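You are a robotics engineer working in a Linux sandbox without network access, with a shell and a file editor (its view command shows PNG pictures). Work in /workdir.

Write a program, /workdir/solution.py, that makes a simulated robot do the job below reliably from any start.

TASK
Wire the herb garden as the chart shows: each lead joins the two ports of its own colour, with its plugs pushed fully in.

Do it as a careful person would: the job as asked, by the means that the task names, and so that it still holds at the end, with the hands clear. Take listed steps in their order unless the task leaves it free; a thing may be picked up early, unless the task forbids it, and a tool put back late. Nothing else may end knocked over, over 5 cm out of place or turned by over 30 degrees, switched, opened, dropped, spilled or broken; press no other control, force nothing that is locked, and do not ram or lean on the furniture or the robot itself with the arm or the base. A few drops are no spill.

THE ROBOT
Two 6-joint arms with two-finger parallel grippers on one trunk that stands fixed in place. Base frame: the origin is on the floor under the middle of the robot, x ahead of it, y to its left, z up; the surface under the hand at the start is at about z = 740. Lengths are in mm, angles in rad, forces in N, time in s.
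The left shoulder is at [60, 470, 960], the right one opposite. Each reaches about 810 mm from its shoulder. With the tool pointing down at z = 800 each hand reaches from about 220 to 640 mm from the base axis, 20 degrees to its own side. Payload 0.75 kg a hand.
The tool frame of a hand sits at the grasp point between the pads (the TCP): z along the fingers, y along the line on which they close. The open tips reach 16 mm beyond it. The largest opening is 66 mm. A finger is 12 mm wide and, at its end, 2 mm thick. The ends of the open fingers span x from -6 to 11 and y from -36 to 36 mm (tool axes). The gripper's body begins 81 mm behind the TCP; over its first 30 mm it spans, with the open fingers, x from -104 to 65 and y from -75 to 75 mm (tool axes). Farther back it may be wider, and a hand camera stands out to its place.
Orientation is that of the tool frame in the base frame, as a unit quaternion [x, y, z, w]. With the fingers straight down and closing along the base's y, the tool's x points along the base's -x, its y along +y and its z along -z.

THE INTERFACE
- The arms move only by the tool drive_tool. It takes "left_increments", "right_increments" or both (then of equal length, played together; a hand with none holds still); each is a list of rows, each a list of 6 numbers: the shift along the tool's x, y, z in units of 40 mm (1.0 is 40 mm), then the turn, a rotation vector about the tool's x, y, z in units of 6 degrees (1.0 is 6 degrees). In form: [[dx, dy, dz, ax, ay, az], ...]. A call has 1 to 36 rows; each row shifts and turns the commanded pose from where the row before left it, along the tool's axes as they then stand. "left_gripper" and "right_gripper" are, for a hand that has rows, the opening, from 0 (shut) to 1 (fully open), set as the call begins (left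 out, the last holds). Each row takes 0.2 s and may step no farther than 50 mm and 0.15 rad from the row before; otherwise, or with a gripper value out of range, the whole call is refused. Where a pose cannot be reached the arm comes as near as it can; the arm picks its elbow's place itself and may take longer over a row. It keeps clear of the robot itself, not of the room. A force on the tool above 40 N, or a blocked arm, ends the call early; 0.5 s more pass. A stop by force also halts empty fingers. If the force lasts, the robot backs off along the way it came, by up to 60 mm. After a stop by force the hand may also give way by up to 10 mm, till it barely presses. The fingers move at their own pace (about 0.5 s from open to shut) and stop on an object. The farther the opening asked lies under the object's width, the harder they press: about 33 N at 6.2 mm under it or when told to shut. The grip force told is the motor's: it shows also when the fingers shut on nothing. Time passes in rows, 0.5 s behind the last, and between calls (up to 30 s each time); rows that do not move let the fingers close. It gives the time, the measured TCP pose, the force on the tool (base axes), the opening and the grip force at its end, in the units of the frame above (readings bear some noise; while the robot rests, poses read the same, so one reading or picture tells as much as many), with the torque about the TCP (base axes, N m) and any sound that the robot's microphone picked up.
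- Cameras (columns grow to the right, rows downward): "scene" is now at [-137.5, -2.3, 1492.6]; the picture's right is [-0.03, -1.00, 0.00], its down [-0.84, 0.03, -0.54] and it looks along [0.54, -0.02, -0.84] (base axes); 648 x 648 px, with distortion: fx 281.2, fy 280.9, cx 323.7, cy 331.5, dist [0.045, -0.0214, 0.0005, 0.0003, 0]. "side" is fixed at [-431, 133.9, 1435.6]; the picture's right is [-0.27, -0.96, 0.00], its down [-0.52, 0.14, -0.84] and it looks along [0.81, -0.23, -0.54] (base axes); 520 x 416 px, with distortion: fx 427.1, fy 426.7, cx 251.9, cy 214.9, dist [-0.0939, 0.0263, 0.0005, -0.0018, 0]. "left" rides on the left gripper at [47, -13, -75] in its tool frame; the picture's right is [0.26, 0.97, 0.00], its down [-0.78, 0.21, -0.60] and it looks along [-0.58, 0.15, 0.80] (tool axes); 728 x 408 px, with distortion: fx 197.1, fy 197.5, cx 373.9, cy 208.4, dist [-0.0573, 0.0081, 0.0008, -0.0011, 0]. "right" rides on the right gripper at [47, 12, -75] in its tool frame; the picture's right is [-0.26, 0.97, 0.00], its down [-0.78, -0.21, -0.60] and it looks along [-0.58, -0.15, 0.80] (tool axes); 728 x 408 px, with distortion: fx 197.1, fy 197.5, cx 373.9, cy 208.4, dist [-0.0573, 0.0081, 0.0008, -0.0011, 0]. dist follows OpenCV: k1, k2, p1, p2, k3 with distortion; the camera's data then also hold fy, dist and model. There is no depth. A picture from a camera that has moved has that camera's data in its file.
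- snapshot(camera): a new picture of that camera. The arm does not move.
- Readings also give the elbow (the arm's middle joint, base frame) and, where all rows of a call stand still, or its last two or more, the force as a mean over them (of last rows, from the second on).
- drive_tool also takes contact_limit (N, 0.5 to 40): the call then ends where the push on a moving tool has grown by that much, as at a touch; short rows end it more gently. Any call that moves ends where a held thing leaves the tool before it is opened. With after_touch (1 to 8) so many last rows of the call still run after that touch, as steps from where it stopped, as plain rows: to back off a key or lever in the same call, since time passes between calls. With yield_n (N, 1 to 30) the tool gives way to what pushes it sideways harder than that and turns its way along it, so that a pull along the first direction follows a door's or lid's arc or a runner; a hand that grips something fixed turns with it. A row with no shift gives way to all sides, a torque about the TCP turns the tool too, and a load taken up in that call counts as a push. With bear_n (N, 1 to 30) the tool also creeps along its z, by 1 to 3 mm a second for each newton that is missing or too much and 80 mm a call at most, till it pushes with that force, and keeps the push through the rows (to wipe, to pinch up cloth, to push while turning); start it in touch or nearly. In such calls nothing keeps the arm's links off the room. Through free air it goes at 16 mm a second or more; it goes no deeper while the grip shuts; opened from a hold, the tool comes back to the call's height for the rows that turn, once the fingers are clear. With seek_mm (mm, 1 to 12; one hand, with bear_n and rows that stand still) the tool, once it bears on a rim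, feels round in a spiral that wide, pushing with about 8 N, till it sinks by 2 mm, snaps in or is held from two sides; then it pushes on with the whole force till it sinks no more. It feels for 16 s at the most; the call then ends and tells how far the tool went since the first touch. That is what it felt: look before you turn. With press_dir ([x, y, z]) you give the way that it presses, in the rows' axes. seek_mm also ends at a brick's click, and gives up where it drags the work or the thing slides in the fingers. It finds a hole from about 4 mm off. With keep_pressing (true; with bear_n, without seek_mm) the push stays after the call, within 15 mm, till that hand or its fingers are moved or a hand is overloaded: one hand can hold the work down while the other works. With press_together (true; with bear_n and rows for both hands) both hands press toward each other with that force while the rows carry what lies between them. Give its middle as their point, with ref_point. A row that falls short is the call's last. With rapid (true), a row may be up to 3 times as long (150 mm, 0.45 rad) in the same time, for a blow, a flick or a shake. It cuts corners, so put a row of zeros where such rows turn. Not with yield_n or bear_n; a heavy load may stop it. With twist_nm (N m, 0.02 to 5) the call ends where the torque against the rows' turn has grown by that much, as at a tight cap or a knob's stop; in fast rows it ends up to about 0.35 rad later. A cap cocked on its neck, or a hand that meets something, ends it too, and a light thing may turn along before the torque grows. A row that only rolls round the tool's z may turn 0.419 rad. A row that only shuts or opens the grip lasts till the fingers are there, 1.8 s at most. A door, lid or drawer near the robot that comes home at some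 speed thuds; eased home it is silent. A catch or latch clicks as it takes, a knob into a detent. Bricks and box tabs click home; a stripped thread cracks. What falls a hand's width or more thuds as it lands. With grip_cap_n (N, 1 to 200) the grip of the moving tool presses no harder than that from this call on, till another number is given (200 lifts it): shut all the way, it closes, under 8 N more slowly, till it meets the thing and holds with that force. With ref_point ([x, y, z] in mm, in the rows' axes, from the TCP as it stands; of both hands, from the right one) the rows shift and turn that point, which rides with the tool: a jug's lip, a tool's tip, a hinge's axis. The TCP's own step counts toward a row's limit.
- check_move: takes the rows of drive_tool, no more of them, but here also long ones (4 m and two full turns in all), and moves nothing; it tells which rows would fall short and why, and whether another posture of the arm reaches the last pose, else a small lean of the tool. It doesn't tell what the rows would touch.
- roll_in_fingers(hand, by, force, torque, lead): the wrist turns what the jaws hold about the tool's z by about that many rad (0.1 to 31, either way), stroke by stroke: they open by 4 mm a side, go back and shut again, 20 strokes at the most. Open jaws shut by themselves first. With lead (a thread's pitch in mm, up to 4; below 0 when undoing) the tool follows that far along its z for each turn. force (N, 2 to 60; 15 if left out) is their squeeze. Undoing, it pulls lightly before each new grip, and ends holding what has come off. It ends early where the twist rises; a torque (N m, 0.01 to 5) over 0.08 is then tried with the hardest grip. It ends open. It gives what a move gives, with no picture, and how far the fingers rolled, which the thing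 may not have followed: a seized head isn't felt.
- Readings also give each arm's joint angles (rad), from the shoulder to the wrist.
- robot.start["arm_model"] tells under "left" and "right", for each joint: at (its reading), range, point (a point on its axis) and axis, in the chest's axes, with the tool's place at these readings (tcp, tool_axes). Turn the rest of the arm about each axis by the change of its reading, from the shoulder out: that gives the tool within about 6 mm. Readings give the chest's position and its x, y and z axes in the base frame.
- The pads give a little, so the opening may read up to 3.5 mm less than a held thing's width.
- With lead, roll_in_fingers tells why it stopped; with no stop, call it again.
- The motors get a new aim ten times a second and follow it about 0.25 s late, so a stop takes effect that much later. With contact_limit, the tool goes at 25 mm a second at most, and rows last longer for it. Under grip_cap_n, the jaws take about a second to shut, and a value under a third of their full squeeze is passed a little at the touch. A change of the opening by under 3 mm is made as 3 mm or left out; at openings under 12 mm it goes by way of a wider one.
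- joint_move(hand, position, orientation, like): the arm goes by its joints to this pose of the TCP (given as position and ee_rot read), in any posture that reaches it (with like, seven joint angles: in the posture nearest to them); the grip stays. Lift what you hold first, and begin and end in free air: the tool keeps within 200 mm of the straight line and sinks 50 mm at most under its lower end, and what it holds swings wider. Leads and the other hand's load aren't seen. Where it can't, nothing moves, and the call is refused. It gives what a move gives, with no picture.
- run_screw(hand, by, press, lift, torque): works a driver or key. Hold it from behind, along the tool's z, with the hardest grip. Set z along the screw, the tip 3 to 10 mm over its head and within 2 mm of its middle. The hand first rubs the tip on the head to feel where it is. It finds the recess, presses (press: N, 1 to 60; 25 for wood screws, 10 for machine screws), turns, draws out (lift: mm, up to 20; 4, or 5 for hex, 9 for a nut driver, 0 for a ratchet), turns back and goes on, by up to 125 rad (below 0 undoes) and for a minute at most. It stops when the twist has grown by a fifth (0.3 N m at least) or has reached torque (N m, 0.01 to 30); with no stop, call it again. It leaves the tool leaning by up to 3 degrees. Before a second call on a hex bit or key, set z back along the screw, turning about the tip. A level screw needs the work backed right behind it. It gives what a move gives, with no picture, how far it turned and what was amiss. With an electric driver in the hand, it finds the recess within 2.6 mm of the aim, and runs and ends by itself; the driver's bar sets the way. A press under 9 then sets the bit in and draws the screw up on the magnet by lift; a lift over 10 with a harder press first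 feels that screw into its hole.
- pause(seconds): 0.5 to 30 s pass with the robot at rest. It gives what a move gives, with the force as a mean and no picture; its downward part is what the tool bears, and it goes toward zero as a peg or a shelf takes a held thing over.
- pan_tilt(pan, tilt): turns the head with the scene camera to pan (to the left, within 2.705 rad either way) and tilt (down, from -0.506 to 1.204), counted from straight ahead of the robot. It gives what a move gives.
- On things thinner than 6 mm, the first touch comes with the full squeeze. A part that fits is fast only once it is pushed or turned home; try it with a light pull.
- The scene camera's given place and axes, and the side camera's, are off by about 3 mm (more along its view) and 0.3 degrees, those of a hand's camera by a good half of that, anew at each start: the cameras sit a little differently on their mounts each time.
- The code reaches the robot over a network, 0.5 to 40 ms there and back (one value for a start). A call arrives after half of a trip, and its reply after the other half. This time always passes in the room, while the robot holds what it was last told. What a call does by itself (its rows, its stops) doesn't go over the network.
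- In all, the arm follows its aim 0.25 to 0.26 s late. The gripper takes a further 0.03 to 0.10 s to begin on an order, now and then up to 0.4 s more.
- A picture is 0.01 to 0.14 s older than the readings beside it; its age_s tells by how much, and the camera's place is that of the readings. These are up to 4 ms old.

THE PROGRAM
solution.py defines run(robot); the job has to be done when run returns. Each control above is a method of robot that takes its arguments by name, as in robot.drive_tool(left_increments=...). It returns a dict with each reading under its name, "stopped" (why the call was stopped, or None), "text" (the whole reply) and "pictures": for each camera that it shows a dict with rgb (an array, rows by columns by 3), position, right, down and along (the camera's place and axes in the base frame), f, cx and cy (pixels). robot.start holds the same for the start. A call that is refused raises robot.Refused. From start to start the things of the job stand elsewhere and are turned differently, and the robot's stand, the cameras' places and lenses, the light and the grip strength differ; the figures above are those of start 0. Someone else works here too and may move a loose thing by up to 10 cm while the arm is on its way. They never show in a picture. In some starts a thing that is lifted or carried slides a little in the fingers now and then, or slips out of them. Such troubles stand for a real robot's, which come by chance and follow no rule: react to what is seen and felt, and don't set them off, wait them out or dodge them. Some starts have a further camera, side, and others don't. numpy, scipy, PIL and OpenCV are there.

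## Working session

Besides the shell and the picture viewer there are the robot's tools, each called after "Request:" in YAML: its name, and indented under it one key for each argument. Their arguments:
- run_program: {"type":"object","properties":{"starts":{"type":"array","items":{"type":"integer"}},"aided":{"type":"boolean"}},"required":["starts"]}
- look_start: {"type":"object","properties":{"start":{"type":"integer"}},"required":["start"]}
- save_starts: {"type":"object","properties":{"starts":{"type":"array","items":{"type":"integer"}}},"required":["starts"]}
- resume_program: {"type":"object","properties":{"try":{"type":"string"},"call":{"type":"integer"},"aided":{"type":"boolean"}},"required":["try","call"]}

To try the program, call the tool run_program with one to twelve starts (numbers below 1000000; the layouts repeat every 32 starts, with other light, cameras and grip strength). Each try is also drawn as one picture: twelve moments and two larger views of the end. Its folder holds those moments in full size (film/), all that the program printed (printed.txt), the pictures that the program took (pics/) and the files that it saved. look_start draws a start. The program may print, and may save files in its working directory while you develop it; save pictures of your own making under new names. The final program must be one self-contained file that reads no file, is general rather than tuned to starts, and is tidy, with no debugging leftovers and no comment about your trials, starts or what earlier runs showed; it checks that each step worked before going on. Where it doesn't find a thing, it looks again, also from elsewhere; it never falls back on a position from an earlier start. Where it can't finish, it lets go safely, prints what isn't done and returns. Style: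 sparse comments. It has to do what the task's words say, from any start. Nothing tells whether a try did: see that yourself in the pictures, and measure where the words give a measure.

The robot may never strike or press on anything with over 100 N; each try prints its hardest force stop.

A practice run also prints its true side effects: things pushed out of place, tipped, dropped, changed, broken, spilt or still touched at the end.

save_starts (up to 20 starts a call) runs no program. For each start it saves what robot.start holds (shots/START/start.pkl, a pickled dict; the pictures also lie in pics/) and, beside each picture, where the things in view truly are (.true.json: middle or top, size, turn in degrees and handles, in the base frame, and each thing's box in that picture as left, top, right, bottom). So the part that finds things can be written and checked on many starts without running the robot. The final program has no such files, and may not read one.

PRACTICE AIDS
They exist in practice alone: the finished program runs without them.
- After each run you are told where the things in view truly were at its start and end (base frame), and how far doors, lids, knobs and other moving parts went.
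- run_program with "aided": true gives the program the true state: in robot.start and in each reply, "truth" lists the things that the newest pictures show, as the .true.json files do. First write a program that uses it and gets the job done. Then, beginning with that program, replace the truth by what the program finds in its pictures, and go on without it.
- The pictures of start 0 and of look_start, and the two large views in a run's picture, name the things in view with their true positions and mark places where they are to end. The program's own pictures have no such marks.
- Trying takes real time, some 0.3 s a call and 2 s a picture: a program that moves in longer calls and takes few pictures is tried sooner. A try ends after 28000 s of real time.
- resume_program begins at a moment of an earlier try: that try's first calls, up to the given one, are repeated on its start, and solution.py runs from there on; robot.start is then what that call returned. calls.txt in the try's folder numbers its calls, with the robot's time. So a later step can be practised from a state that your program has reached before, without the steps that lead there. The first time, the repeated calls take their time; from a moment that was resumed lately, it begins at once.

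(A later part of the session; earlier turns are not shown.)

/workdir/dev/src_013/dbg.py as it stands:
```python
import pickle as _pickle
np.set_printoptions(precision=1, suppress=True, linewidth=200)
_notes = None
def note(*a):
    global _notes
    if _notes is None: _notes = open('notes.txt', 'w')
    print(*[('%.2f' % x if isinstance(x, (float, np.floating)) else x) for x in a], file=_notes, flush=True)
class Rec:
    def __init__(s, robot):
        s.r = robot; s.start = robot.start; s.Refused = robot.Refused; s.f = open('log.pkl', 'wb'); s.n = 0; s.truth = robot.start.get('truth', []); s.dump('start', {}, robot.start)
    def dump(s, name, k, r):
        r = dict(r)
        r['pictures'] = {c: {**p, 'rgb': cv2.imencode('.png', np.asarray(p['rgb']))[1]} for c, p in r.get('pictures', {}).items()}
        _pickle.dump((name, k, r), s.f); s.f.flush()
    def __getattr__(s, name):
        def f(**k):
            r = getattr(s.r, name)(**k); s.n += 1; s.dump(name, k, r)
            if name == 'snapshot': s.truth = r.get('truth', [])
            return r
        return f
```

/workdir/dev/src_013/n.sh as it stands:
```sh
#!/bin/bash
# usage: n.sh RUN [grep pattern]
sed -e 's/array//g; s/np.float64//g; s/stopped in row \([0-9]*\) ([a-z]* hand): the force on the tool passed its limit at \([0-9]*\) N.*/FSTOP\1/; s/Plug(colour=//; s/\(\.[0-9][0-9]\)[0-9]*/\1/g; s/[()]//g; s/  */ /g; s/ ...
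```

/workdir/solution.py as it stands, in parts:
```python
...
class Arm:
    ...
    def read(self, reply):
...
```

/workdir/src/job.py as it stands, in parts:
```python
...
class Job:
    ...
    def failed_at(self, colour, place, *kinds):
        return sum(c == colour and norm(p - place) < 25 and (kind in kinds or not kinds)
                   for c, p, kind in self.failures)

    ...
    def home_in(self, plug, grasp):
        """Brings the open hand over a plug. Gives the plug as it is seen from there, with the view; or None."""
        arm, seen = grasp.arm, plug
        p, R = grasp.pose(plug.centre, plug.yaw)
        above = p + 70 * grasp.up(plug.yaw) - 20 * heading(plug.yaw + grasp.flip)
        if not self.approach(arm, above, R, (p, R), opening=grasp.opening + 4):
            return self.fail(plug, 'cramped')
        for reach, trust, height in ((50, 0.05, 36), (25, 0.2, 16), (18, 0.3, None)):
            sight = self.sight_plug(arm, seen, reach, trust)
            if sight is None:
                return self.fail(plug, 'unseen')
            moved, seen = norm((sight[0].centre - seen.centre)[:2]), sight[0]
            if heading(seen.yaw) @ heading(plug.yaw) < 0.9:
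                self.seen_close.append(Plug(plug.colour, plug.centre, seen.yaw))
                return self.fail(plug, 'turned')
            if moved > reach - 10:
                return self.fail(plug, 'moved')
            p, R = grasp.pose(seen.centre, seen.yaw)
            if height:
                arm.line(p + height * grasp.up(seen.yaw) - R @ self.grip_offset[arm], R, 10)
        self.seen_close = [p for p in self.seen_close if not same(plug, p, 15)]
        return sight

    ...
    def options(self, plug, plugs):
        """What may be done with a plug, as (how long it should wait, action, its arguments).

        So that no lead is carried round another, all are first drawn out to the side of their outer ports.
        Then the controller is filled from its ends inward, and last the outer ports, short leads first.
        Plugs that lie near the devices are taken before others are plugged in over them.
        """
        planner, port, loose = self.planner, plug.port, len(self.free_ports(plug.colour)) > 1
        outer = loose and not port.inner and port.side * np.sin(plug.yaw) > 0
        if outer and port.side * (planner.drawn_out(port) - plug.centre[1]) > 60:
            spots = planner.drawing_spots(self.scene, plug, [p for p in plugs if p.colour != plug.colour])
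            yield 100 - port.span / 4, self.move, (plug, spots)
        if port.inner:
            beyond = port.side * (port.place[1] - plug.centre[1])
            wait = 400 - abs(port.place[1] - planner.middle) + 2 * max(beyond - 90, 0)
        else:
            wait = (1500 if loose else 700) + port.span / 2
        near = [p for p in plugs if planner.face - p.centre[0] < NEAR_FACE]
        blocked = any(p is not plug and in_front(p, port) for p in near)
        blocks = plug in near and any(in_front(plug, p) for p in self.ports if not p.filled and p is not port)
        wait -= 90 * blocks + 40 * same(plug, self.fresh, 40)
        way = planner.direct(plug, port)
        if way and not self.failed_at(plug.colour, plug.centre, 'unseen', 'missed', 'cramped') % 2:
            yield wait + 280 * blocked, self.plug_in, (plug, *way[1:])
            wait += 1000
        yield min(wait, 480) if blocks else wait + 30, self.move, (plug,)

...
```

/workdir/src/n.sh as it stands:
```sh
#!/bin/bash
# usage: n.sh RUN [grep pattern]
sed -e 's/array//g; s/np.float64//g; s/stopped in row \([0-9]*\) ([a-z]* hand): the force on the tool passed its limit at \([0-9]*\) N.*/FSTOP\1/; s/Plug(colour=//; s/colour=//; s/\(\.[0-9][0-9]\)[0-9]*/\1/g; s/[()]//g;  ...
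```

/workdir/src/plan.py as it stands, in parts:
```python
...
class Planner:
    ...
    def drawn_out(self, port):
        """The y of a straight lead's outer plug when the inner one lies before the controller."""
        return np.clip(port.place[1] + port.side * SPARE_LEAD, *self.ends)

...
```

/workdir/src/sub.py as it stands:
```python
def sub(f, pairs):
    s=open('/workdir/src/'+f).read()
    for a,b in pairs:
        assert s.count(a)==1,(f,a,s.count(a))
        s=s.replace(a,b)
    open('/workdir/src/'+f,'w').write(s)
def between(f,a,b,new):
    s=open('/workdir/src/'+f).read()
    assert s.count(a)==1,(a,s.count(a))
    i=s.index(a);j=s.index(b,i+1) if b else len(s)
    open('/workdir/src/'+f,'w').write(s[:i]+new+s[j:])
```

```bash
cd /workdir/src; cat plan.py
```

```text
# ---------------------------------------------------------------- planning

TRAVEL_Z = TABLE_Z + 88
CLEAR_OF_FACE = 125.0
PLATFORM_X, PLATFORM_Z = 170.0, 845.0
MARGIN = 5.0
GRIP_AT = -7.0  # along the plug from its body's middle, so that the fingertips keep off the face
NEAR_FACE = 95.0
SPARE_LEAD = 290.0  # by which a lead is longer than the way between its ports
SPARE_TABLE = 240.0  # beyond the ends of the row
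TILTS = np.radians([30, 25, 37])


@dataclass(eq=False)
class Port:
    """The inner ports are the controller's; side is the way along y from there to the lead's outer port."""
    colour: str
    place: np.ndarray
    inner: bool = False
    side: float = 0.0
    span: float = 0.0
    filled: bool = False
    home: bool = False
    snapped: bool = False
    firm: bool = False
    pushes: int = 0
    entry: 'Entry' = None
    visits: int = 0
    setbacks: int = 0


@dataclass(eq=False)
class Plug:
    colour: str
    centre: np.ndarray
    yaw: float
    dip: float = 0.0
    port: Port = None
    partner: 'Plug' = None


@dataclass
class Held:
    """A plug between the fingers, in tool axes."""
    centre: np.ndarray
    pitch: float

    @property
    def tip(self):
        return self.centre + TIP * held_axis(self.pitch)

    def pose(self, mouth, roll):
        """The hand's pose that puts the tip at the mouth, pointing along x."""
        R = orient(0, self.pitch, roll)
        return mouth - R @ self.tip, R


def usual_hold(tilt, along=GRIP_AT):
    return Held([PAD_X, 0, FINGER_END - 4.5] - along * held_axis(tilt), tilt)


@dataclass
class Grasp:
    """With a flip of half a turn the pin points back toward the wrist."""
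    arm: Arm
    tilt: float
    roll: float
    along: float = GRIP_AT
    opening: float = 25.0
    flip: float = 0.0

    def pose(self, centre, yaw):
        """The hand round a lying plug, with a fingertip on the table."""
        R = orient(yaw + self.flip, self.tilt, self.roll)
        tips = grid(np.array([[-4], [11]]), np.array([-1, 1]) * (self.opening / 2 + 1), FINGER_END)
        depth = ((tips @ R[2]).min() + BODY_R - PAD_X * R[2, 0]) / R[2, 2]
        return centre + self.along * heading(yaw) - R @ [PAD_X, 0, depth], R

    def up(self, yaw):
        return turn(Z * (yaw + self.flip)) @ turn(X * self.roll) @ Z


@dataclass
class Entry:
    """A hand and its posture for pushing a plug into a port."""
    cost: float
    arm: Arm
    tilt: float
    roll: float


def slack(plug, place):
    """How much nearer to its lead's loose other end a plug comes when it is taken to this place."""
    other = plug.partner.centre
    return np.maximum(norm(plug.centre - other) - norm(place - other, axis=-1), 0)


def hand_hull(opening):
    """Points on the outside of the fingers, the gripper's body, its cameras and the wrist."""
    points = [(x, side * (opening / 2 + 2 + 33 * min(k, 1)), FINGER_END - 55 * k)
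              for k in np.arange(0, 1.6, 0.125) for side in (-1, 1) for x in (-5 - 5 * k, 11 + 4 * k)]
    for box in (((-20, 20), (-75, 75), (-81, -111)), ((30, 65), (-30, 30), (-62, -100)),
                ((-104,), (-25, 25), (-88, -140)), ((-45, 45), (-45, 45), (-220,))):
        points += itertools.product(*box)
    return np.array(points)


class Planner:
    """Chooses hands and postures, with places as the scene camera sees them."""

    def __init__(self, arms, ports):
        self.arms, self.ports = arms, ports
        self.face = ports[0].place[0]
        self.entries = {}
        self.berth = 8.0  # given to the robot's own platform
        self.arrange()

    def arrange(self):
        ys = [port.place[1] for port in self.ports]
        for colour in TINT:
            pair = sorted((p for p in self.ports if p.colour == colour), key=lambda p: abs(p.place[1] - np.median(ys)))
            outward = pair[1].place[1] - pair[0].place[1]
            for port in pair:
                port.inner, port.side, port.span = port is pair[0], np.sign(outward), abs(outward)
        self.middle = np.median([port.place[1] for port in self.ports if port.inner])
        self.ends = min(ys) - SPARE_TABLE, max(ys) + SPARE_TABLE
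        self.entries.clear()

    def drawn_out(self, port):
        """The y of a straight lead's outer plug when the inner one lies before the controller."""
        return np.clip(port.place[1] + port.side * SPARE_LEAD, *self.ends)

    def room(self, P, ports):
        """How far these points keep from plugs in those ports."""
        offsets = [P - port.place for port in ports]
        return min((norm(d - np.clip(d[:, :1], -40, 0) * X, axis=1).min() - BODY_R for d in offsets), default=99)

    def clearance(self, p, R, opening):
        P = p + hand_hull(opening) @ R.T
        ahead, height = self.face - P[:, 0], P[:, 2] - TABLE_Z
        gaps = [np.maximum(ahead, height - 65), np.maximum(ahead + 8, height - 165), ahead + 25,
                np.maximum(P[:, 0] - PLATFORM_X, P[:, 2] - PLATFORM_Z) - self.berth]
        return min(np.min(gaps), self.room(P, [port for port in self.ports if port.filled]))

    def entry(self, arm, port, tilt):
        neighbours = [p for p in self.ports if p.filled and 0 < norm(p.place - port.place) < 70]
        key = arm, port, round(tilt, 3), *neighbours
        if key not in self.entries:
            best = Entry(np.inf, arm, tilt, 0.0)
            for roll in np.radians([0, 6, -6, 12, -12, 18, -18, 24, -24, 30, -30]):
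                p, R = usual_hold(tilt).pose(port.place, roll)
                home = p + X * PIN_LENGTH
                near = arm.ik(p, R)
                cost = (max(arm.strain(q, R, near) for q in (p - X * 30, home + X * 12, self.gate(p, R)[0]))
                        + 12 * abs(roll) + 40 * max(abs(roll) - 0.33, 0) + 20 * abs(tilt - TILTS[0])
                        + max(arm.extension(home, R) - 470, 0) ** 2 / 300
                        + 3 * max(4 - self.room(home + hand_hull(20) @ R.T, neighbours), 0))
                if cost < best.cost:
                    best = Entry(cost, arm, tilt, roll)
            self.entries[key] = best
        return self.entries[key]

    def ways_in(self, port):
        """The entries to a port that are nearly as good as the best, best first."""
        ways = sorted((self.entry(arm, port, tilt) for arm in self.arms for tilt in TILTS), key=lambda e: e.cost)
        return [way for way in ways if way.cost < ways[0].cost + 16]

    def gate(self, p, R):
        """A pose from which p is reached in a straight line, and in which the hand may swing freely."""
        return np.array([min(p[0], self.face - CLEAR_OF_FACE), p[1], max(p[2], TRAVEL_Z)]), R

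    def grasp_cost(self, grasp, centre, yaw):
        p, R = grasp.pose(centre, yaw)
        strain = grasp.arm.strain(p, R)
        if not np.isfinite(strain):
            return np.inf
        near = grasp.arm.ik(p, R)
        for q in (p + Y * 10 + X * 6, p - Y * 10 + X * 6, self.gate(p + 60 * grasp.up(yaw), R)[0]):
            if not np.isfinite(grasp.arm.strain(q, R, near)):
                return np.inf
        gap = self.clearance(p, R, grasp.opening)
        return (0.5 * strain + 22 * abs(grasp.roll) + 0.25 * max(MARGIN + 8 - gap, 0)
                + 100 * max(MARGIN - gap, 0))

    def direct(self, plug, port):
        """The cheapest way from the table straight into the port, as cost, grasp and entry; or None."""
        best, ways = (45, None, None), self.ways_in(port)
        for entry in ways:
            cost = entry.cost - ways[0].cost
            for roll in np.radians([0, 8, -8, 15, -15]) if cost < best[0] else []:
                grasp = Grasp(entry.arm, entry.tilt, roll)
                total = cost + self.grasp_cost(grasp, plug.centre, plug.yaw)
                if total < best[0]:
                    best = total, grasp, entry
        return best if best[1] else None

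    def any_grasp(self, plug, tried, goal=None):
        """The best grasp that will do for moving a plug on the table, unlike those tried if there is one."""
        best = 2000, None
        for arm, flip, tilt, roll in itertools.product(self.arms, (0, np.pi), np.radians([15, 0, 30, -15]),
                                                       np.radians([0, 10, -10, 18, -18, 26, -26, 34, -34])):
            grasp = Grasp(arm, tilt, roll, 0.0, opening=25.0 if abs(roll) < 0.4 else 22.0, flip=flip)
            cost = (25 * abs(tilt * roll) + 3 * abs(tilt - 0.3) + 3 * flip
                    + sum(15 + 15 * (abs(g.tilt - tilt) < 0.1) for g in tried if g.arm is arm and g.flip == flip))
            if cost < best[0]:
                cost += self.grasp_cost(grasp, plug.centre, plug.yaw)
            if cost < best[0] and goal:
                cost += min(self.grasp_cost(replace(grasp, roll=0.0), goal.centre, goal.yaw), 60)
            if cost < best[0]:
                best = cost, grasp
        return best[1]

    def lanes(self):
        return np.arange(max(self.face - 190, PLATFORM_X + 90), self.face - 99, 6.0)

    def drawing_spots(self, view, plug, others):
        """Where a plug may be laid to draw its lead out, clear of other leads and plugs; best first."""
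        port, xs = plug.port, self.lanes()
        ys = self.drawn_out(port) - port.side * np.arange(0, port.side * (self.drawn_out(port) - plug.centre[1]), 40)
        centres = grid(xs[:, None], ys, TABLE_Z + BODY_R).reshape(-1, 3)
        nested = self.face - 105 - port.span / 4
        cost = abs(centres - [plug.centre[0], ys[0], 0]) @ [1 / 50, 1 / 8, 0] + abs(centres[:, 0] - nested) / 100
        busy = np.max([view.strand(c) for c in TINT if c != plug.colour], 0)
        trail = grid(np.arange(-24, 25, 3)[:, None], port.side * np.arange(-130, 20, 5), -3).reshape(-1, 3)
        cost += 25 * np.mean(view.at(centres[:, None] + trail, busy) * np.exp(-(trail[:, 0] / 20) ** 2), 1)
        back = np.arange(0, 451, 10.0)[:, None, None]
        track = centres - back * port.side * Y + np.clip(back / 250 - 0.8, 0, 1) * (plug.centre - centres) * X
        for other in others:
            cost += 2 * np.exp(-(norm(track - other.centre, axis=-1).min(0) / 22) ** 2)
        return [Plug(plug.colour, centres[i], port.side * np.pi / 2) for i in np.argsort(cost)]

    def free_spot(self, view, plug, grasp, avoid, close_by):
        """Where to lay a held plug so that it can be taken well for its port: a Plug, or None.

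        A stiff lead that is pushed back toward its loose other end buckles and swings that end about.
        """
        port = plug.port
        centres = grid(self.lanes()[:, None], np.arange(*self.ends, 10.0), TABLE_Z + BODY_R).reshape(-1, 1, 3)
        yaws = np.radians(np.arange(-112.5, 113, 22.5))
        a = heading(yaws)
        busy = np.max([view.strand(c) * (0.5 if c == plug.colour else 1) for c in TINT], 0)
        cost = 0.0
        for along, side in itertools.product(range(-24, 49, 6), range(-24, 25, 6)):
            weight = 1.0 if abs(along) < 19 and abs(side) < 19 else 0.3 if abs(side) < 13 else 0.05
            cost = cost + weight * view.at(centres + along * a + side * np.cross(Z, a) - 3 * Z, busy)
        cost = 4 * cost + 1.5 * (1 - a @ heading(plug.yaw))
        cost += norm(centres - plug.centre, axis=-1) / (8 if close_by else 60)
        cost += np.maximum(centres[..., 0] - self.face + 140, 0) / 12 + norm(centres - port.place, axis=-1) / 100
        for place in avoid:
            cost[norm(centres[:, 0] - place, axis=-1) < 35] += 20
        for end in (p for p in self.ports if p.colour == plug.colour and p.filled):
            length = max(norm(plug.centre - end.place), norm(port.place - end.place) + 170)
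            cost[norm(centres[:, 0] - end.place, axis=-1) > length] = np.inf
        if plug.partner:
            cost += slack(plug, centres) / 25
        cost[:, abs(wrap(yaws + grasp.flip) - wrap(plug.yaw + grasp.flip)) > 2.2] = np.inf
        stranded = 6 if close_by or (plug.partner and plug.centre[0] > self.face - NEAR_FACE) else 45

        def within(arm, tilt, reach):
            wrist = centres - a * 210 * np.sin(tilt) + Z * 210 * np.cos(tilt)
            return norm(wrist - arm.shoulder, axis=-1) < reach

        cost[~within(grasp.arm, grasp.tilt * np.cos(grasp.flip), 590)] = np.inf
        beyond = ~np.any([within(way.arm, way.tilt, 575) for way in self.ways_in(port)], 0)
        cost += stranded * beyond
        level = replace(grasp, roll=0.0)
        best = np.inf, None
        for k in np.argsort(cost, axis=None)[:600]:
            i, j = np.unravel_index(k, cost.shape)
            if cost[i, j] >= best[0]:
                break
            spot = Plug(plug.colour, centres[i, 0], yaws[j])
            total = cost[i, j] + 0.3 * self.grasp_cost(level, spot.centre, spot.yaw)
            if total < best[0] and not beyond[i, j]:
                onward = self.direct(spot, port)
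                total += min(0.5 * onward[0], stranded) if onward else stranded
            if total < best[0]:
                best = total, spot
        note('   spot', best)  #D
        return best[1]
```

```bash
cd /workdir/src; W=150 ./n.sh 028_start254 'PLUG|MOVE|DRAW|FAIL|SEARCH|TROUBLE|VISIT|RESULT|REFUSED|again' | head -90
```

```text
DRAW 'orange' [343. -419.5 747. ] 270 right [15. 0. 0.] [362. -776. 747.] t 42.70
DRAW 'red' [478.5 294.5 747. ] 90 left [15. 0. 0.] [452. 436. 747.] t 81.50
DRAW 'blue' [421.5 -554.5 747. ] 640 right [15. 0. 0.] [422. -726. 747.] t 122.70
DRAW 'yellow' [535.5 -93.5 747. ] 80 right [15. -34. 0.] [398. 30. 747.] t 157.70
DRAW 'yellow' [389. 30. 747.] 94 left [0. 0. 0.] [380. 350. 747.] t 202.90
DRAW 'green' [424.5 -191.5 747. ] 280 right [15. 0. 0.] [446. -636. 747.] t 247.60
DRAW 'yellow' [374.5 283.5 747. ] 90 left [15. 0. 0.] [392. 350. 747.] t 287.10
PLUG 'red' [483. -144. 747.] 275 right [25. 15. 18.] [552. -114. 782.] t 327.10
 RESULT red 0.52 True [551, -108, 782, 90, 90] t 403.40
PLUG 'green' [385. -268. 747.] 100 right [30. 0. 0.] [552. -238. 782.] t 410.20
 RESULT green 1.28 True [551, -234, 782, 93, 90] t 489.60
MOVE 'yellow' [387. -61.5 747. ] 270 left [30. 0. 0.] None t 496.20
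DRAW 'yellow' [387. 265.5 747. ] 75 left [15. 0. 180.] [386. 350. 747.] t 541.10
MOVE 'yellow' [395. -53.5 747. ] 270 right [0. 0. 0.] None t 579.80
DRAW 'yellow' [378. 280.5 747. ] 79 left [30. 0. 0.] [380. 350. 747.] t 619.20
MOVE 'yellow' [399. -65. 747.] 274 right [15. 0. 180.] None t 663.10
DRAW 'yellow' [379. 267. 747.] 79 left [30. 0. 180.] [380. 350. 747.] t 702.90
MOVE 'yellow' [403.5 -52. 747. ] 275 left [-15. 0. 180.] None t 743.00
PLUG 'yellow' [357. -80. 747.] 265 right [25. 8. 18.] [552. -72. 782.] t 784.80
 RESULT yellow 0.91 True [551, -66, 782, 88, 90] t 856.50
PLUG 'orange' [359. -178.5 747. ] 90 right [30. 0. 0.] [552. -198. 782.] t 863.00
 RESULT orange 0.78 True [551, -192, 782, 88, 90] t 941.50
PLUG 'blue' [383.5 -150.5 747. ] 470 right [30. 0. 0.] [552. -154. 782.] t 948.40
 RESULT blue 0.57 True [551, -150, 782, 91, 90] t 1022.80
PLUG 'green' [412.5 -516.5 747. ] 289 right [30. 0. 0.] [552. -346. 782.] t 1029.70
 RESULT green 1.69 True [551, -340, 782, 88, 90] t 1097.20
MOVE 'blue' [547.5 -466.5 747. ] 265 right [-15. 34. 0.] None t 1103.90
 FAIL blue moved
MOVE 'blue' [547.5 -466.5 747. ] 265 right [-15. 34. 0.] None t 1117.30
 FAIL blue moved
MOVE 'blue' [547.5 -466.5 747. ] 265 right [-15. 34. 0.] None t 1130.50
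 FAIL blue moved
MOVE 'blue' [547.5 -467. 747. ] 265 right [-15. 34. 0.] None t 1144.00
 FAIL blue moved
MOVE 'blue' [547.5 -467. 747. ] 265 right [-15. 34. 0.] None t 1157.50
 FAIL blue moved
MOVE 'blue' [547.5 -467. 747. ] 265 right [-15. 34. 0.] None t 1170.90
 FAIL blue moved
MOVE 'blue' [547.5 -467.5 747. ] 265 right [0. -34. 180.] None t 1184.50
 FAIL blue missed
MOVE 'blue' [547.5 -466.5 747. ] 265 right [-15. 34. 0.] None t 1218.30
 FAIL blue moved
MOVE 'blue' [547.5 -467. 747. ] 265 right [0. -34. 180.] None t 1231.60
 FAIL blue missed
MOVE 'blue' [547.5 -469.5 747. ] 265 right [-15. -34. 180.] None t 1264.20
 FAIL blue missed
MOVE 'blue' [547.5 -470.5 747. ] 265 right [-15. 34. 0.] None t 1291.70
 FAIL blue moved
MOVE 'blue' [547.5 -470. 747. ] 265 right [0. -34. 180.] None t 1305.10
 FAIL blue missed
PLUG 'yellow' [359. 240.5 747. ] 94 left [30. 0. -18.] [552. 60. 782.] t 1339.60
 RESULT yellow 0.84 True [551, 65, 782, 90, 90] t 1407.90
PLUG 'red' [447. 386. 747.] 75 left [30. 0. 0.] [552. 196. 782.] t 1415.50
 RESULT red 2.13 True [551, 200, 782, 90, 90] t 1480.40
MOVE 'blue' [547.5 -474.5 747. ] 265 right [-15. 34. 0.] None t 1487.80
 FAIL blue moved
MOVE 'blue' [547.5 -473. 747. ] 265 right [-15. -34. 180.] None t 1501.40
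 FAIL blue missed
PLUG 'orange' [358. -706.5 747. ] 270 right [30. 0. 18.] [552. -536. 782.] t 1528.10
 RESULT orange 2.51 True [551, -530, 782, 90, 90] t 1605.60
MOVE 'blue' [546. -469. 747.] 289 right [-15. -34. 180.] None t 1612.70
 FAIL blue missed
MOVE 'blue' [544.5 -474.5 747. ] 294 right [-15. -34. 180.] None t 1639.60
 FAIL blue turned
MOVE 'blue' [544.5 -474.5 747. ] -95 right [0. 34. 0.] None t 1655.90
 FAIL blue moved
MOVE 'blue' [547.5 -486.5 747. ] -95 right [-15. 34. 0.] None t 1674.70
 FAIL blue moved
MOVE 'blue' [544.5 -474.5 747. ] -95 right [0. 34. 0.] None t 1687.70
 FAIL blue moved
MOVE 'blue' [544.5 -474.5 747. ] -95 right [0. -34. 180.] None t 1706.30
 FAIL blue moved
MOVE 'blue' [544.5 -474.5 747. ] -95 right [-15. 34. 0.] None t 1723.90
PLUG 'blue' [409. -458.5 747. ] 250 right [30. 0. -12.] [552. -436. 782.] t 1763.90
 RESULT blue 0.99 True [551, -430, 782, 91, 91] t 1839.10
```

```bash
cd /workdir/src; cat n.sh; d=$(ls -d /workdir/*/028_start254 /workdir/028_start254 2>/dev/null | head -1); echo $d; ls $d; awk '/t 1103.9/,/t 1264.2/' $d/notes.txt | cut -c1-190 | grep -v track | head -90
```

```text
#!/bin/bash
# usage: n.sh RUN [grep pattern]
sed -e 's/array//g; s/np.float64//g; s/stopped in row \([0-9]*\) ([a-z]* hand): the force on the tool passed its limit at \([0-9]*\) N.*/FSTOP\1/; s/Plug(colour=//; s/colour=//; s/\(\.[0-9][0-9]\)[0-9]*/\1/g; s/[()]//g; s/  */ /g; s/\[ /[/g' /workdir/runs/$1*/notes.txt | grep -E "${2:-.}" | cut -c1-${W:-170}
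/workdir/runs/028_start254
calls.txt
film
film.png
log.pkl
notes.txt
pics
printed.txt
solution.py
MOVE colour='blue' [ 547.5 -466.5  747. ] (265) right [-15.  34.   0.] None t 1103.90
      pic 893 right
      lying fit True (array([ 560. , -423.9,  740.1]), array([ 0.1, -1. , -0.2]), np.float64(0.875))
      lying 1.30 [ 556.  -423.5  747. ] 265.42 (array([ 560. , -423.9,  740.1]), array([ 0.1, -1. , -0.2]))
   FAIL blue moved
      pic 898 scene
   red [(1.17, array([447. , 387.5]), 75)] [(451, 401, 747, 77), (551, -108, 782, 0)]
   orange [(0.78, array([ 358. , -706.5]), 270), (0.26, array([ 377. , -328.5]), 75)] [(551, -192, 782, 179), (360, -712, 747, 87)]
   yellow [(1.17, array([359., 242.]), 95), (0.25, array([421.,   2.]), 285)] [(362, 257, 747, 94), (551, -66, 782, 178)]
   blue [(1.03, array([ 547.5, -466.5]), 265)] [(551, -150, 782, 2), (548, -472, 747, 89)]
   options [(480, 'blue', -466, 'M'), (766, 'yellow', 242, 'P'), (855, 'red', 388, 'P'), (1149, 'orange', -706, 'P'), (1796, 'yellow', 242, 'M'), (1885, 'red', 388, 'M')]
MOVE colour='blue' [ 547.5 -466.5  747. ] (265) right [-15.  34.   0.] None t 1117.30
      pic 901 right
      lying fit True (array([ 559.6, -424. ,  739.3]), array([ 0.1, -1. , -0.2]), np.float64(0.890625))
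      lying 1.30 [ 554.5 -423.5  747. ] 270.00 (array([ 559.6, -424. ,  739.3]), array([ 0.1, -1. , -0.2]))
   FAIL blue moved
      pic 906 scene
   red [(1.16, array([447. , 387.5]), 75)] [(451, 401, 747, 77), (551, -108, 782, 0)]
   orange [(0.73, array([ 358.5, -705. ]), 270), (0.36, array([ 375.5, -328.5]), 80)] [(551, -192, 782, 179), (360, -712, 747, 87)]
   yellow [(1.16, array([359. , 240.5]), 95), (0.24, array([420.,   1.]), 285)] [(362, 257, 747, 94), (551, -66, 782, 178)]
   blue [(1.02, array([ 547.5, -466.5]), 265)] [(551, -150, 782, 2), (548, -472, 747, 89)]
   options [(480, 'blue', -466, 'M'), (766, 'yellow', 240, 'P'), (855, 'red', 388, 'P'), (1149, 'orange', -705, 'P'), (1796, 'yellow', 240, 'M'), (1885, 'red', 388, 'M')]
MOVE colour='blue' [ 547.5 -466.5  747. ] (265) right [-15.  34.   0.] None t 1130.50
      pic 909 right
      lying fit True (array([ 560.7, -423.8,  740.2]), array([ 0.1, -1. , -0.2]), np.float64(0.859375))
      lying 1.30 [ 556.  -423.5  747. ] 270.00 (array([ 560.7, -423.8,  740.2]), array([ 0.1, -1. , -0.2]))
   FAIL blue moved
      pic 914 scene
   red [(1.17, array([447. , 387.5]), 75)] [(451, 401, 747, 77), (551, -108, 782, 0)]
   orange [(0.76, array([ 358. , -706.5]), 270), (0.35, array([ 375.5, -328.5]), 80)] [(551, -192, 782, 179), (360, -712, 747, 87)]
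   yellow [(1.15, array([359., 242.]), 95), (0.27, array([411.5,  23.5]), 115)] [(362, 257, 747, 94), (551, -66, 782, 178)]
   blue [(1.04, array([ 547.5, -467. ]), 265)] [(551, -150, 782, 2), (548, -472, 747, 89)]
   options [(480, 'blue', -467, 'M'), (766, 'yellow', 242, 'P'), (855, 'red', 388, 'P'), (1149, 'orange', -706, 'P'), (1796, 'yellow', 242, 'M'), (1885, 'red', 388, 'M')]
MOVE colour='blue' [ 547.5 -467.   747. ] (265) right [-15.  34.   0.] None t 1144.00
      pic 917 right
      lying fit True (array([ 560.1, -423.7,  740.1]), array([ 0.2, -1. , -0.2]), np.float64(0.859375))
      lying 1.30 [ 556. -424.  747.] 265.42 (array([ 560.1, -423.7,  740.1]), array([ 0.2, -1. , -0.2]))
   FAIL blue moved
      pic 922 scene
   red [(1.15, array([447. , 387.5]), 75)] [(451, 401, 747, 77), (551, -108, 782, 0)]
   orange [(0.73, array([ 357. , -706.5]), 270), (0.31, array([ 375.5, -328.5]), 80)] [(551, -192, 782, 179), (360, -712, 747, 87)]
   yellow [(1.15, array([359. , 240.5]), 95), (0.28, array([412.,  21.]), 120)] [(362, 257, 747, 94), (551, -66, 782, 178)]
   blue [(1.03, array([ 547.5, -467. ]), 265)] [(551, -150, 782, 2), (548, -472, 747, 89)]
   options [(480, 'blue', -467, 'M'), (766, 'yellow', 240, 'P'), (855, 'red', 388, 'P'), (1149, 'orange', -706, 'P'), (1796, 'yellow', 240, 'M'), (1885, 'red', 388, 'M')]
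MOVE colour='blue' [ 547.5 -467.   747. ] (265) right [-15.  34.   0.] None t 1157.50
      pic 925 right
      lying fit True (array([ 559.5, -423.8,  740. ]), array([ 0.2, -1. , -0.2]), np.float64(0.84375))
      lying 1.30 [ 554.5 -424.   747. ] 270.00 (array([ 559.5, -423.8,  740. ]), array([ 0.2, -1. , -0.2]))
   FAIL blue moved
      pic 930 scene
   red [(1.18, array([447. , 387.5]), 75)] [(451, 401, 747, 77), (551, -108, 782, 0)]
   orange [(0.72, array([ 357. , -706.5]), 270), (0.28, array([ 377. , -328.5]), 75)] [(551, -192, 782, 179), (360, -712, 747, 87)]
   yellow [(1.16, array([359., 242.]), 95), (0.27, array([413. ,  20.5]), 120)] [(362, 257, 747, 94), (551, -66, 782, 178)]
   blue [(1.02, array([ 547.5, -467. ]), 265)] [(551, -150, 782, 2), (548, -472, 747, 89)]
   options [(480, 'blue', -467, 'M'), (766, 'yellow', 242, 'P'), (855, 'red', 388, 'P'), (1149, 'orange', -706, 'P'), (1796, 'yellow', 242, 'M'), (1885, 'red', 388, 'M')]
MOVE colour='blue' [ 547.5 -467.   747. ] (265) right [-15.  34.   0.] None t 1170.90
      pic 933 right
      lying fit True (array([ 559.7, -423.8,  740.3]), array([ 0.1, -1. , -0.2]), np.float64(0.859375))
      lying 1.30 [ 556.  -425.5  747. ] 270.00 (array([ 559.7, -423.8,  740.3]), array([ 0.1, -1. , -0.2]))
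   FAIL blue moved
      pic 938 scene
   red [(1.17, array([447. , 387.5]), 75)] [(451, 401, 747, 77), (551, -108, 782, 0)]
   orange [(0.74, array([ 357. , -706.5]), 270), (0.29, array([ 375.5, -328.5]), 80)] [(551, -192, 782, 179), (360, -712, 747, 87)]
   yellow [(1.17, array([359. , 240.5]), 95), (0.24, array([411.5,  23.5]), 115)] [(362, 257, 747, 94), (551, -66, 782, 178)]
   blue [(1.02, array([ 547.5, -467.5]), 265)] [(551, -150, 782, 2), (548, -472, 747, 89)]
   options [(480, 'blue', -468, 'M'), (766, 'yellow', 240, 'P'), (855, 'red', 388, 'P'), (1149, 'orange', -706, 'P'), (1796, 'yellow', 240, 'M'), (1885, 'red', 388, 'M')]
MOVE colour='blue' [ 547.5 -467.5  747. ] (265) right [  0. -34. 180.] None t 1184.50
      pic 941 right
      lying fit True (array([ 563.2, -468.6,  739.9]), array([-0.2, -1. ,  0.2]), np.float64(0.828125))
      lying 1.30 [ 557.5 -472.5  747. ] 265.42 (array([ 563.2, -468.6,  739.9]), array([-0.2, -1. ,  0.2]))
      pic 943 right
      lying fit True (array([ 569.6, -470.9,  744.1]), array([-0.1, -1. ,  0. ]), np.float64(0.84375))
      lying 1.30 [ 572.7 -469.6  739.9] 260.83 (array([ 569.6, -470.9,  744.1]), array([-0.1, -1. ,  0. ]))
   CUT right stopped in row 3 (right hand): the force on the tool passed its limit at 40 N (the readings are from after the stop); the commanded pose is now the measured one []
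      pic 946 right
      lying fit True (array([ 563.5, -467.4,  741.3]), array([ 0., -1., -0.]), np.float64(0.765625))
      lying 1.30 [ 563.6 -469.4  744.1] 270.00 (array([ 563.5, -467.4,  741.3]), array([ 0., -1., -0.]))
      fingers blocked 16.81 at 0 nudge [ 0.  0. -0.] covered 0.00 dip 1.58
   CUT right stopped in row 4 (right hand): the force on the tool passed its limit at 46 N (the readings are from after the stop); the commanded pose is now the measured one []
   CUT right stopped in row 5 (right hand): the force on the tool passed its limit at 43 N (the readings are from after the stop); the commanded pose is now the measured one []
   CUT right stopped in row 7 (right hand): the force on the tool passed its limit at 40 N (the readings are from after the stop); the commanded pose is now the measured one []
   CUT right stopped in row 3 (right hand): the force on the tool passed its limit at 45 N (the readings are from after the stop); the commanded pose is now the measured one []
      touch [  0.5   2.4 -13.7] [ 4.6  0.2 -6.2]
      shut 0.00 [ 4.4 -1.9 33.3]
   FAIL blue missed
      pic 965 scene
   red [(1.17, array([447. , 387.5]), 75)] [(451, 401, 747, 77), (551, -108, 782, 0)]
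   orange [(0.76, array([ 357. , -706.5]), 270), (0.37, array([ 377. , -331.5]), 75)] [(551, -192, 782, 179), (360, -712, 747, 87)]
   yellow [(1.16, array([359., 242.]), 95), (0.29, array([411.5,  23.5]), 115)] [(362, 257, 747, 94), (551, -66, 782, 178)]
   blue [(1.04, array([ 547.5, -466.5]), 265)] [(551, -150, 782, 2), (548, -472, 747, 89)]
```

```bash
cd /workdir/src; for f in head vis arm plan job; do cp $f.py ${f}_028.py; done
python3 - <<'E'
from sub import *
sub('job.py',[
("""        for reach, trust, height in ((50, 0.05, 36), (25, 0.2, 16), (18, 0.3, None)):
""","""        widest = 70 if self.failed_at(plug.colour, plug.centre, 'moved') else 50
        for reach, trust, height in ((widest, 0.05, 36), (widest / 2, 0.2, 16), (18, 0.3, None)):
"""),
("""        if outer and port.side * (planner.drawn_out(port) - plug.centre[1]) > 60:
""","""        short = port.side * (planner.drawn_out(port) - plug.centre[1])
        port.drawn |= outer and short < 60
        if outer and short > (140 if port.drawn else 60):
"""),
])
sub('plan.py',[
("""    span: float = 0.0
""","""    span: float = 0.0
    drawn: bool = False
"""),
])
E
cat mk; cat dbg.py; sh mk; python3 -c "import ast;ast.parse(open('/workdir/solution.py').read())"; grep -n "Port(" job.py plan.py
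```

```text
cd /workdir/src; python3 build.py head.py vis.py arm.py plan.py job.py "$@"; python3 -m py_compile ../solution.py
import pickle as _pickle
np.set_printoptions(precision=1, suppress=True, linewidth=200)
LIMIT = 2400
_notes = None
def note(*a):
    global _notes
    if _notes is None: _notes = open('notes.txt', 'w')
    print(*[('%.2f' % x if isinstance(x, (float, np.floating)) else x) for x in a], file=_notes, flush=True)
class Rec:
    def __init__(s, robot):
        s.r = robot; s.start = robot.start; s.Refused = robot.Refused; s.f = open('log.pkl', 'wb'); s.n = 0; s.time = 0; s.truth = robot.start.get('truth', []); s.dump('start', {}, robot.start)
    def dump(s, name, k, r):
        r = dict(r)
        r['pictures'] = {c: {**p, 'rgb': cv2.imencode('.png', np.asarray(p['rgb']))[1]} for c, p in r.get('pictures', {}).items()}
        _pickle.dump((name, k, r), s.f); s.f.flush()
    def near(s, colour, arm):
        return [(*[round(v) for v in t['centre']], round(t['yaw'] % 180), round(t['tilt'])) for t in s.truth if t['name'] == colour + ' plug' and norm(arm.p - t['centre']) < 75]
    def lying(s, colour):
        return [(*[round(v) for v in t['centre']], round((t['yaw'] + 90) % 180)) for t in s.truth if t['name'] == colour + ' plug']
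    def __getattr__(s, name):
        def f(**k):
            r = getattr(s.r, name)(**k); s.n += 1; s.dump(name, k, r)
            s.truth = r.get('truth', s.truth); s.time = r.get('time', s.time)
            return r
        return f
job.py:86:            self.ports = [Port(*found) for found in best[1]]
```

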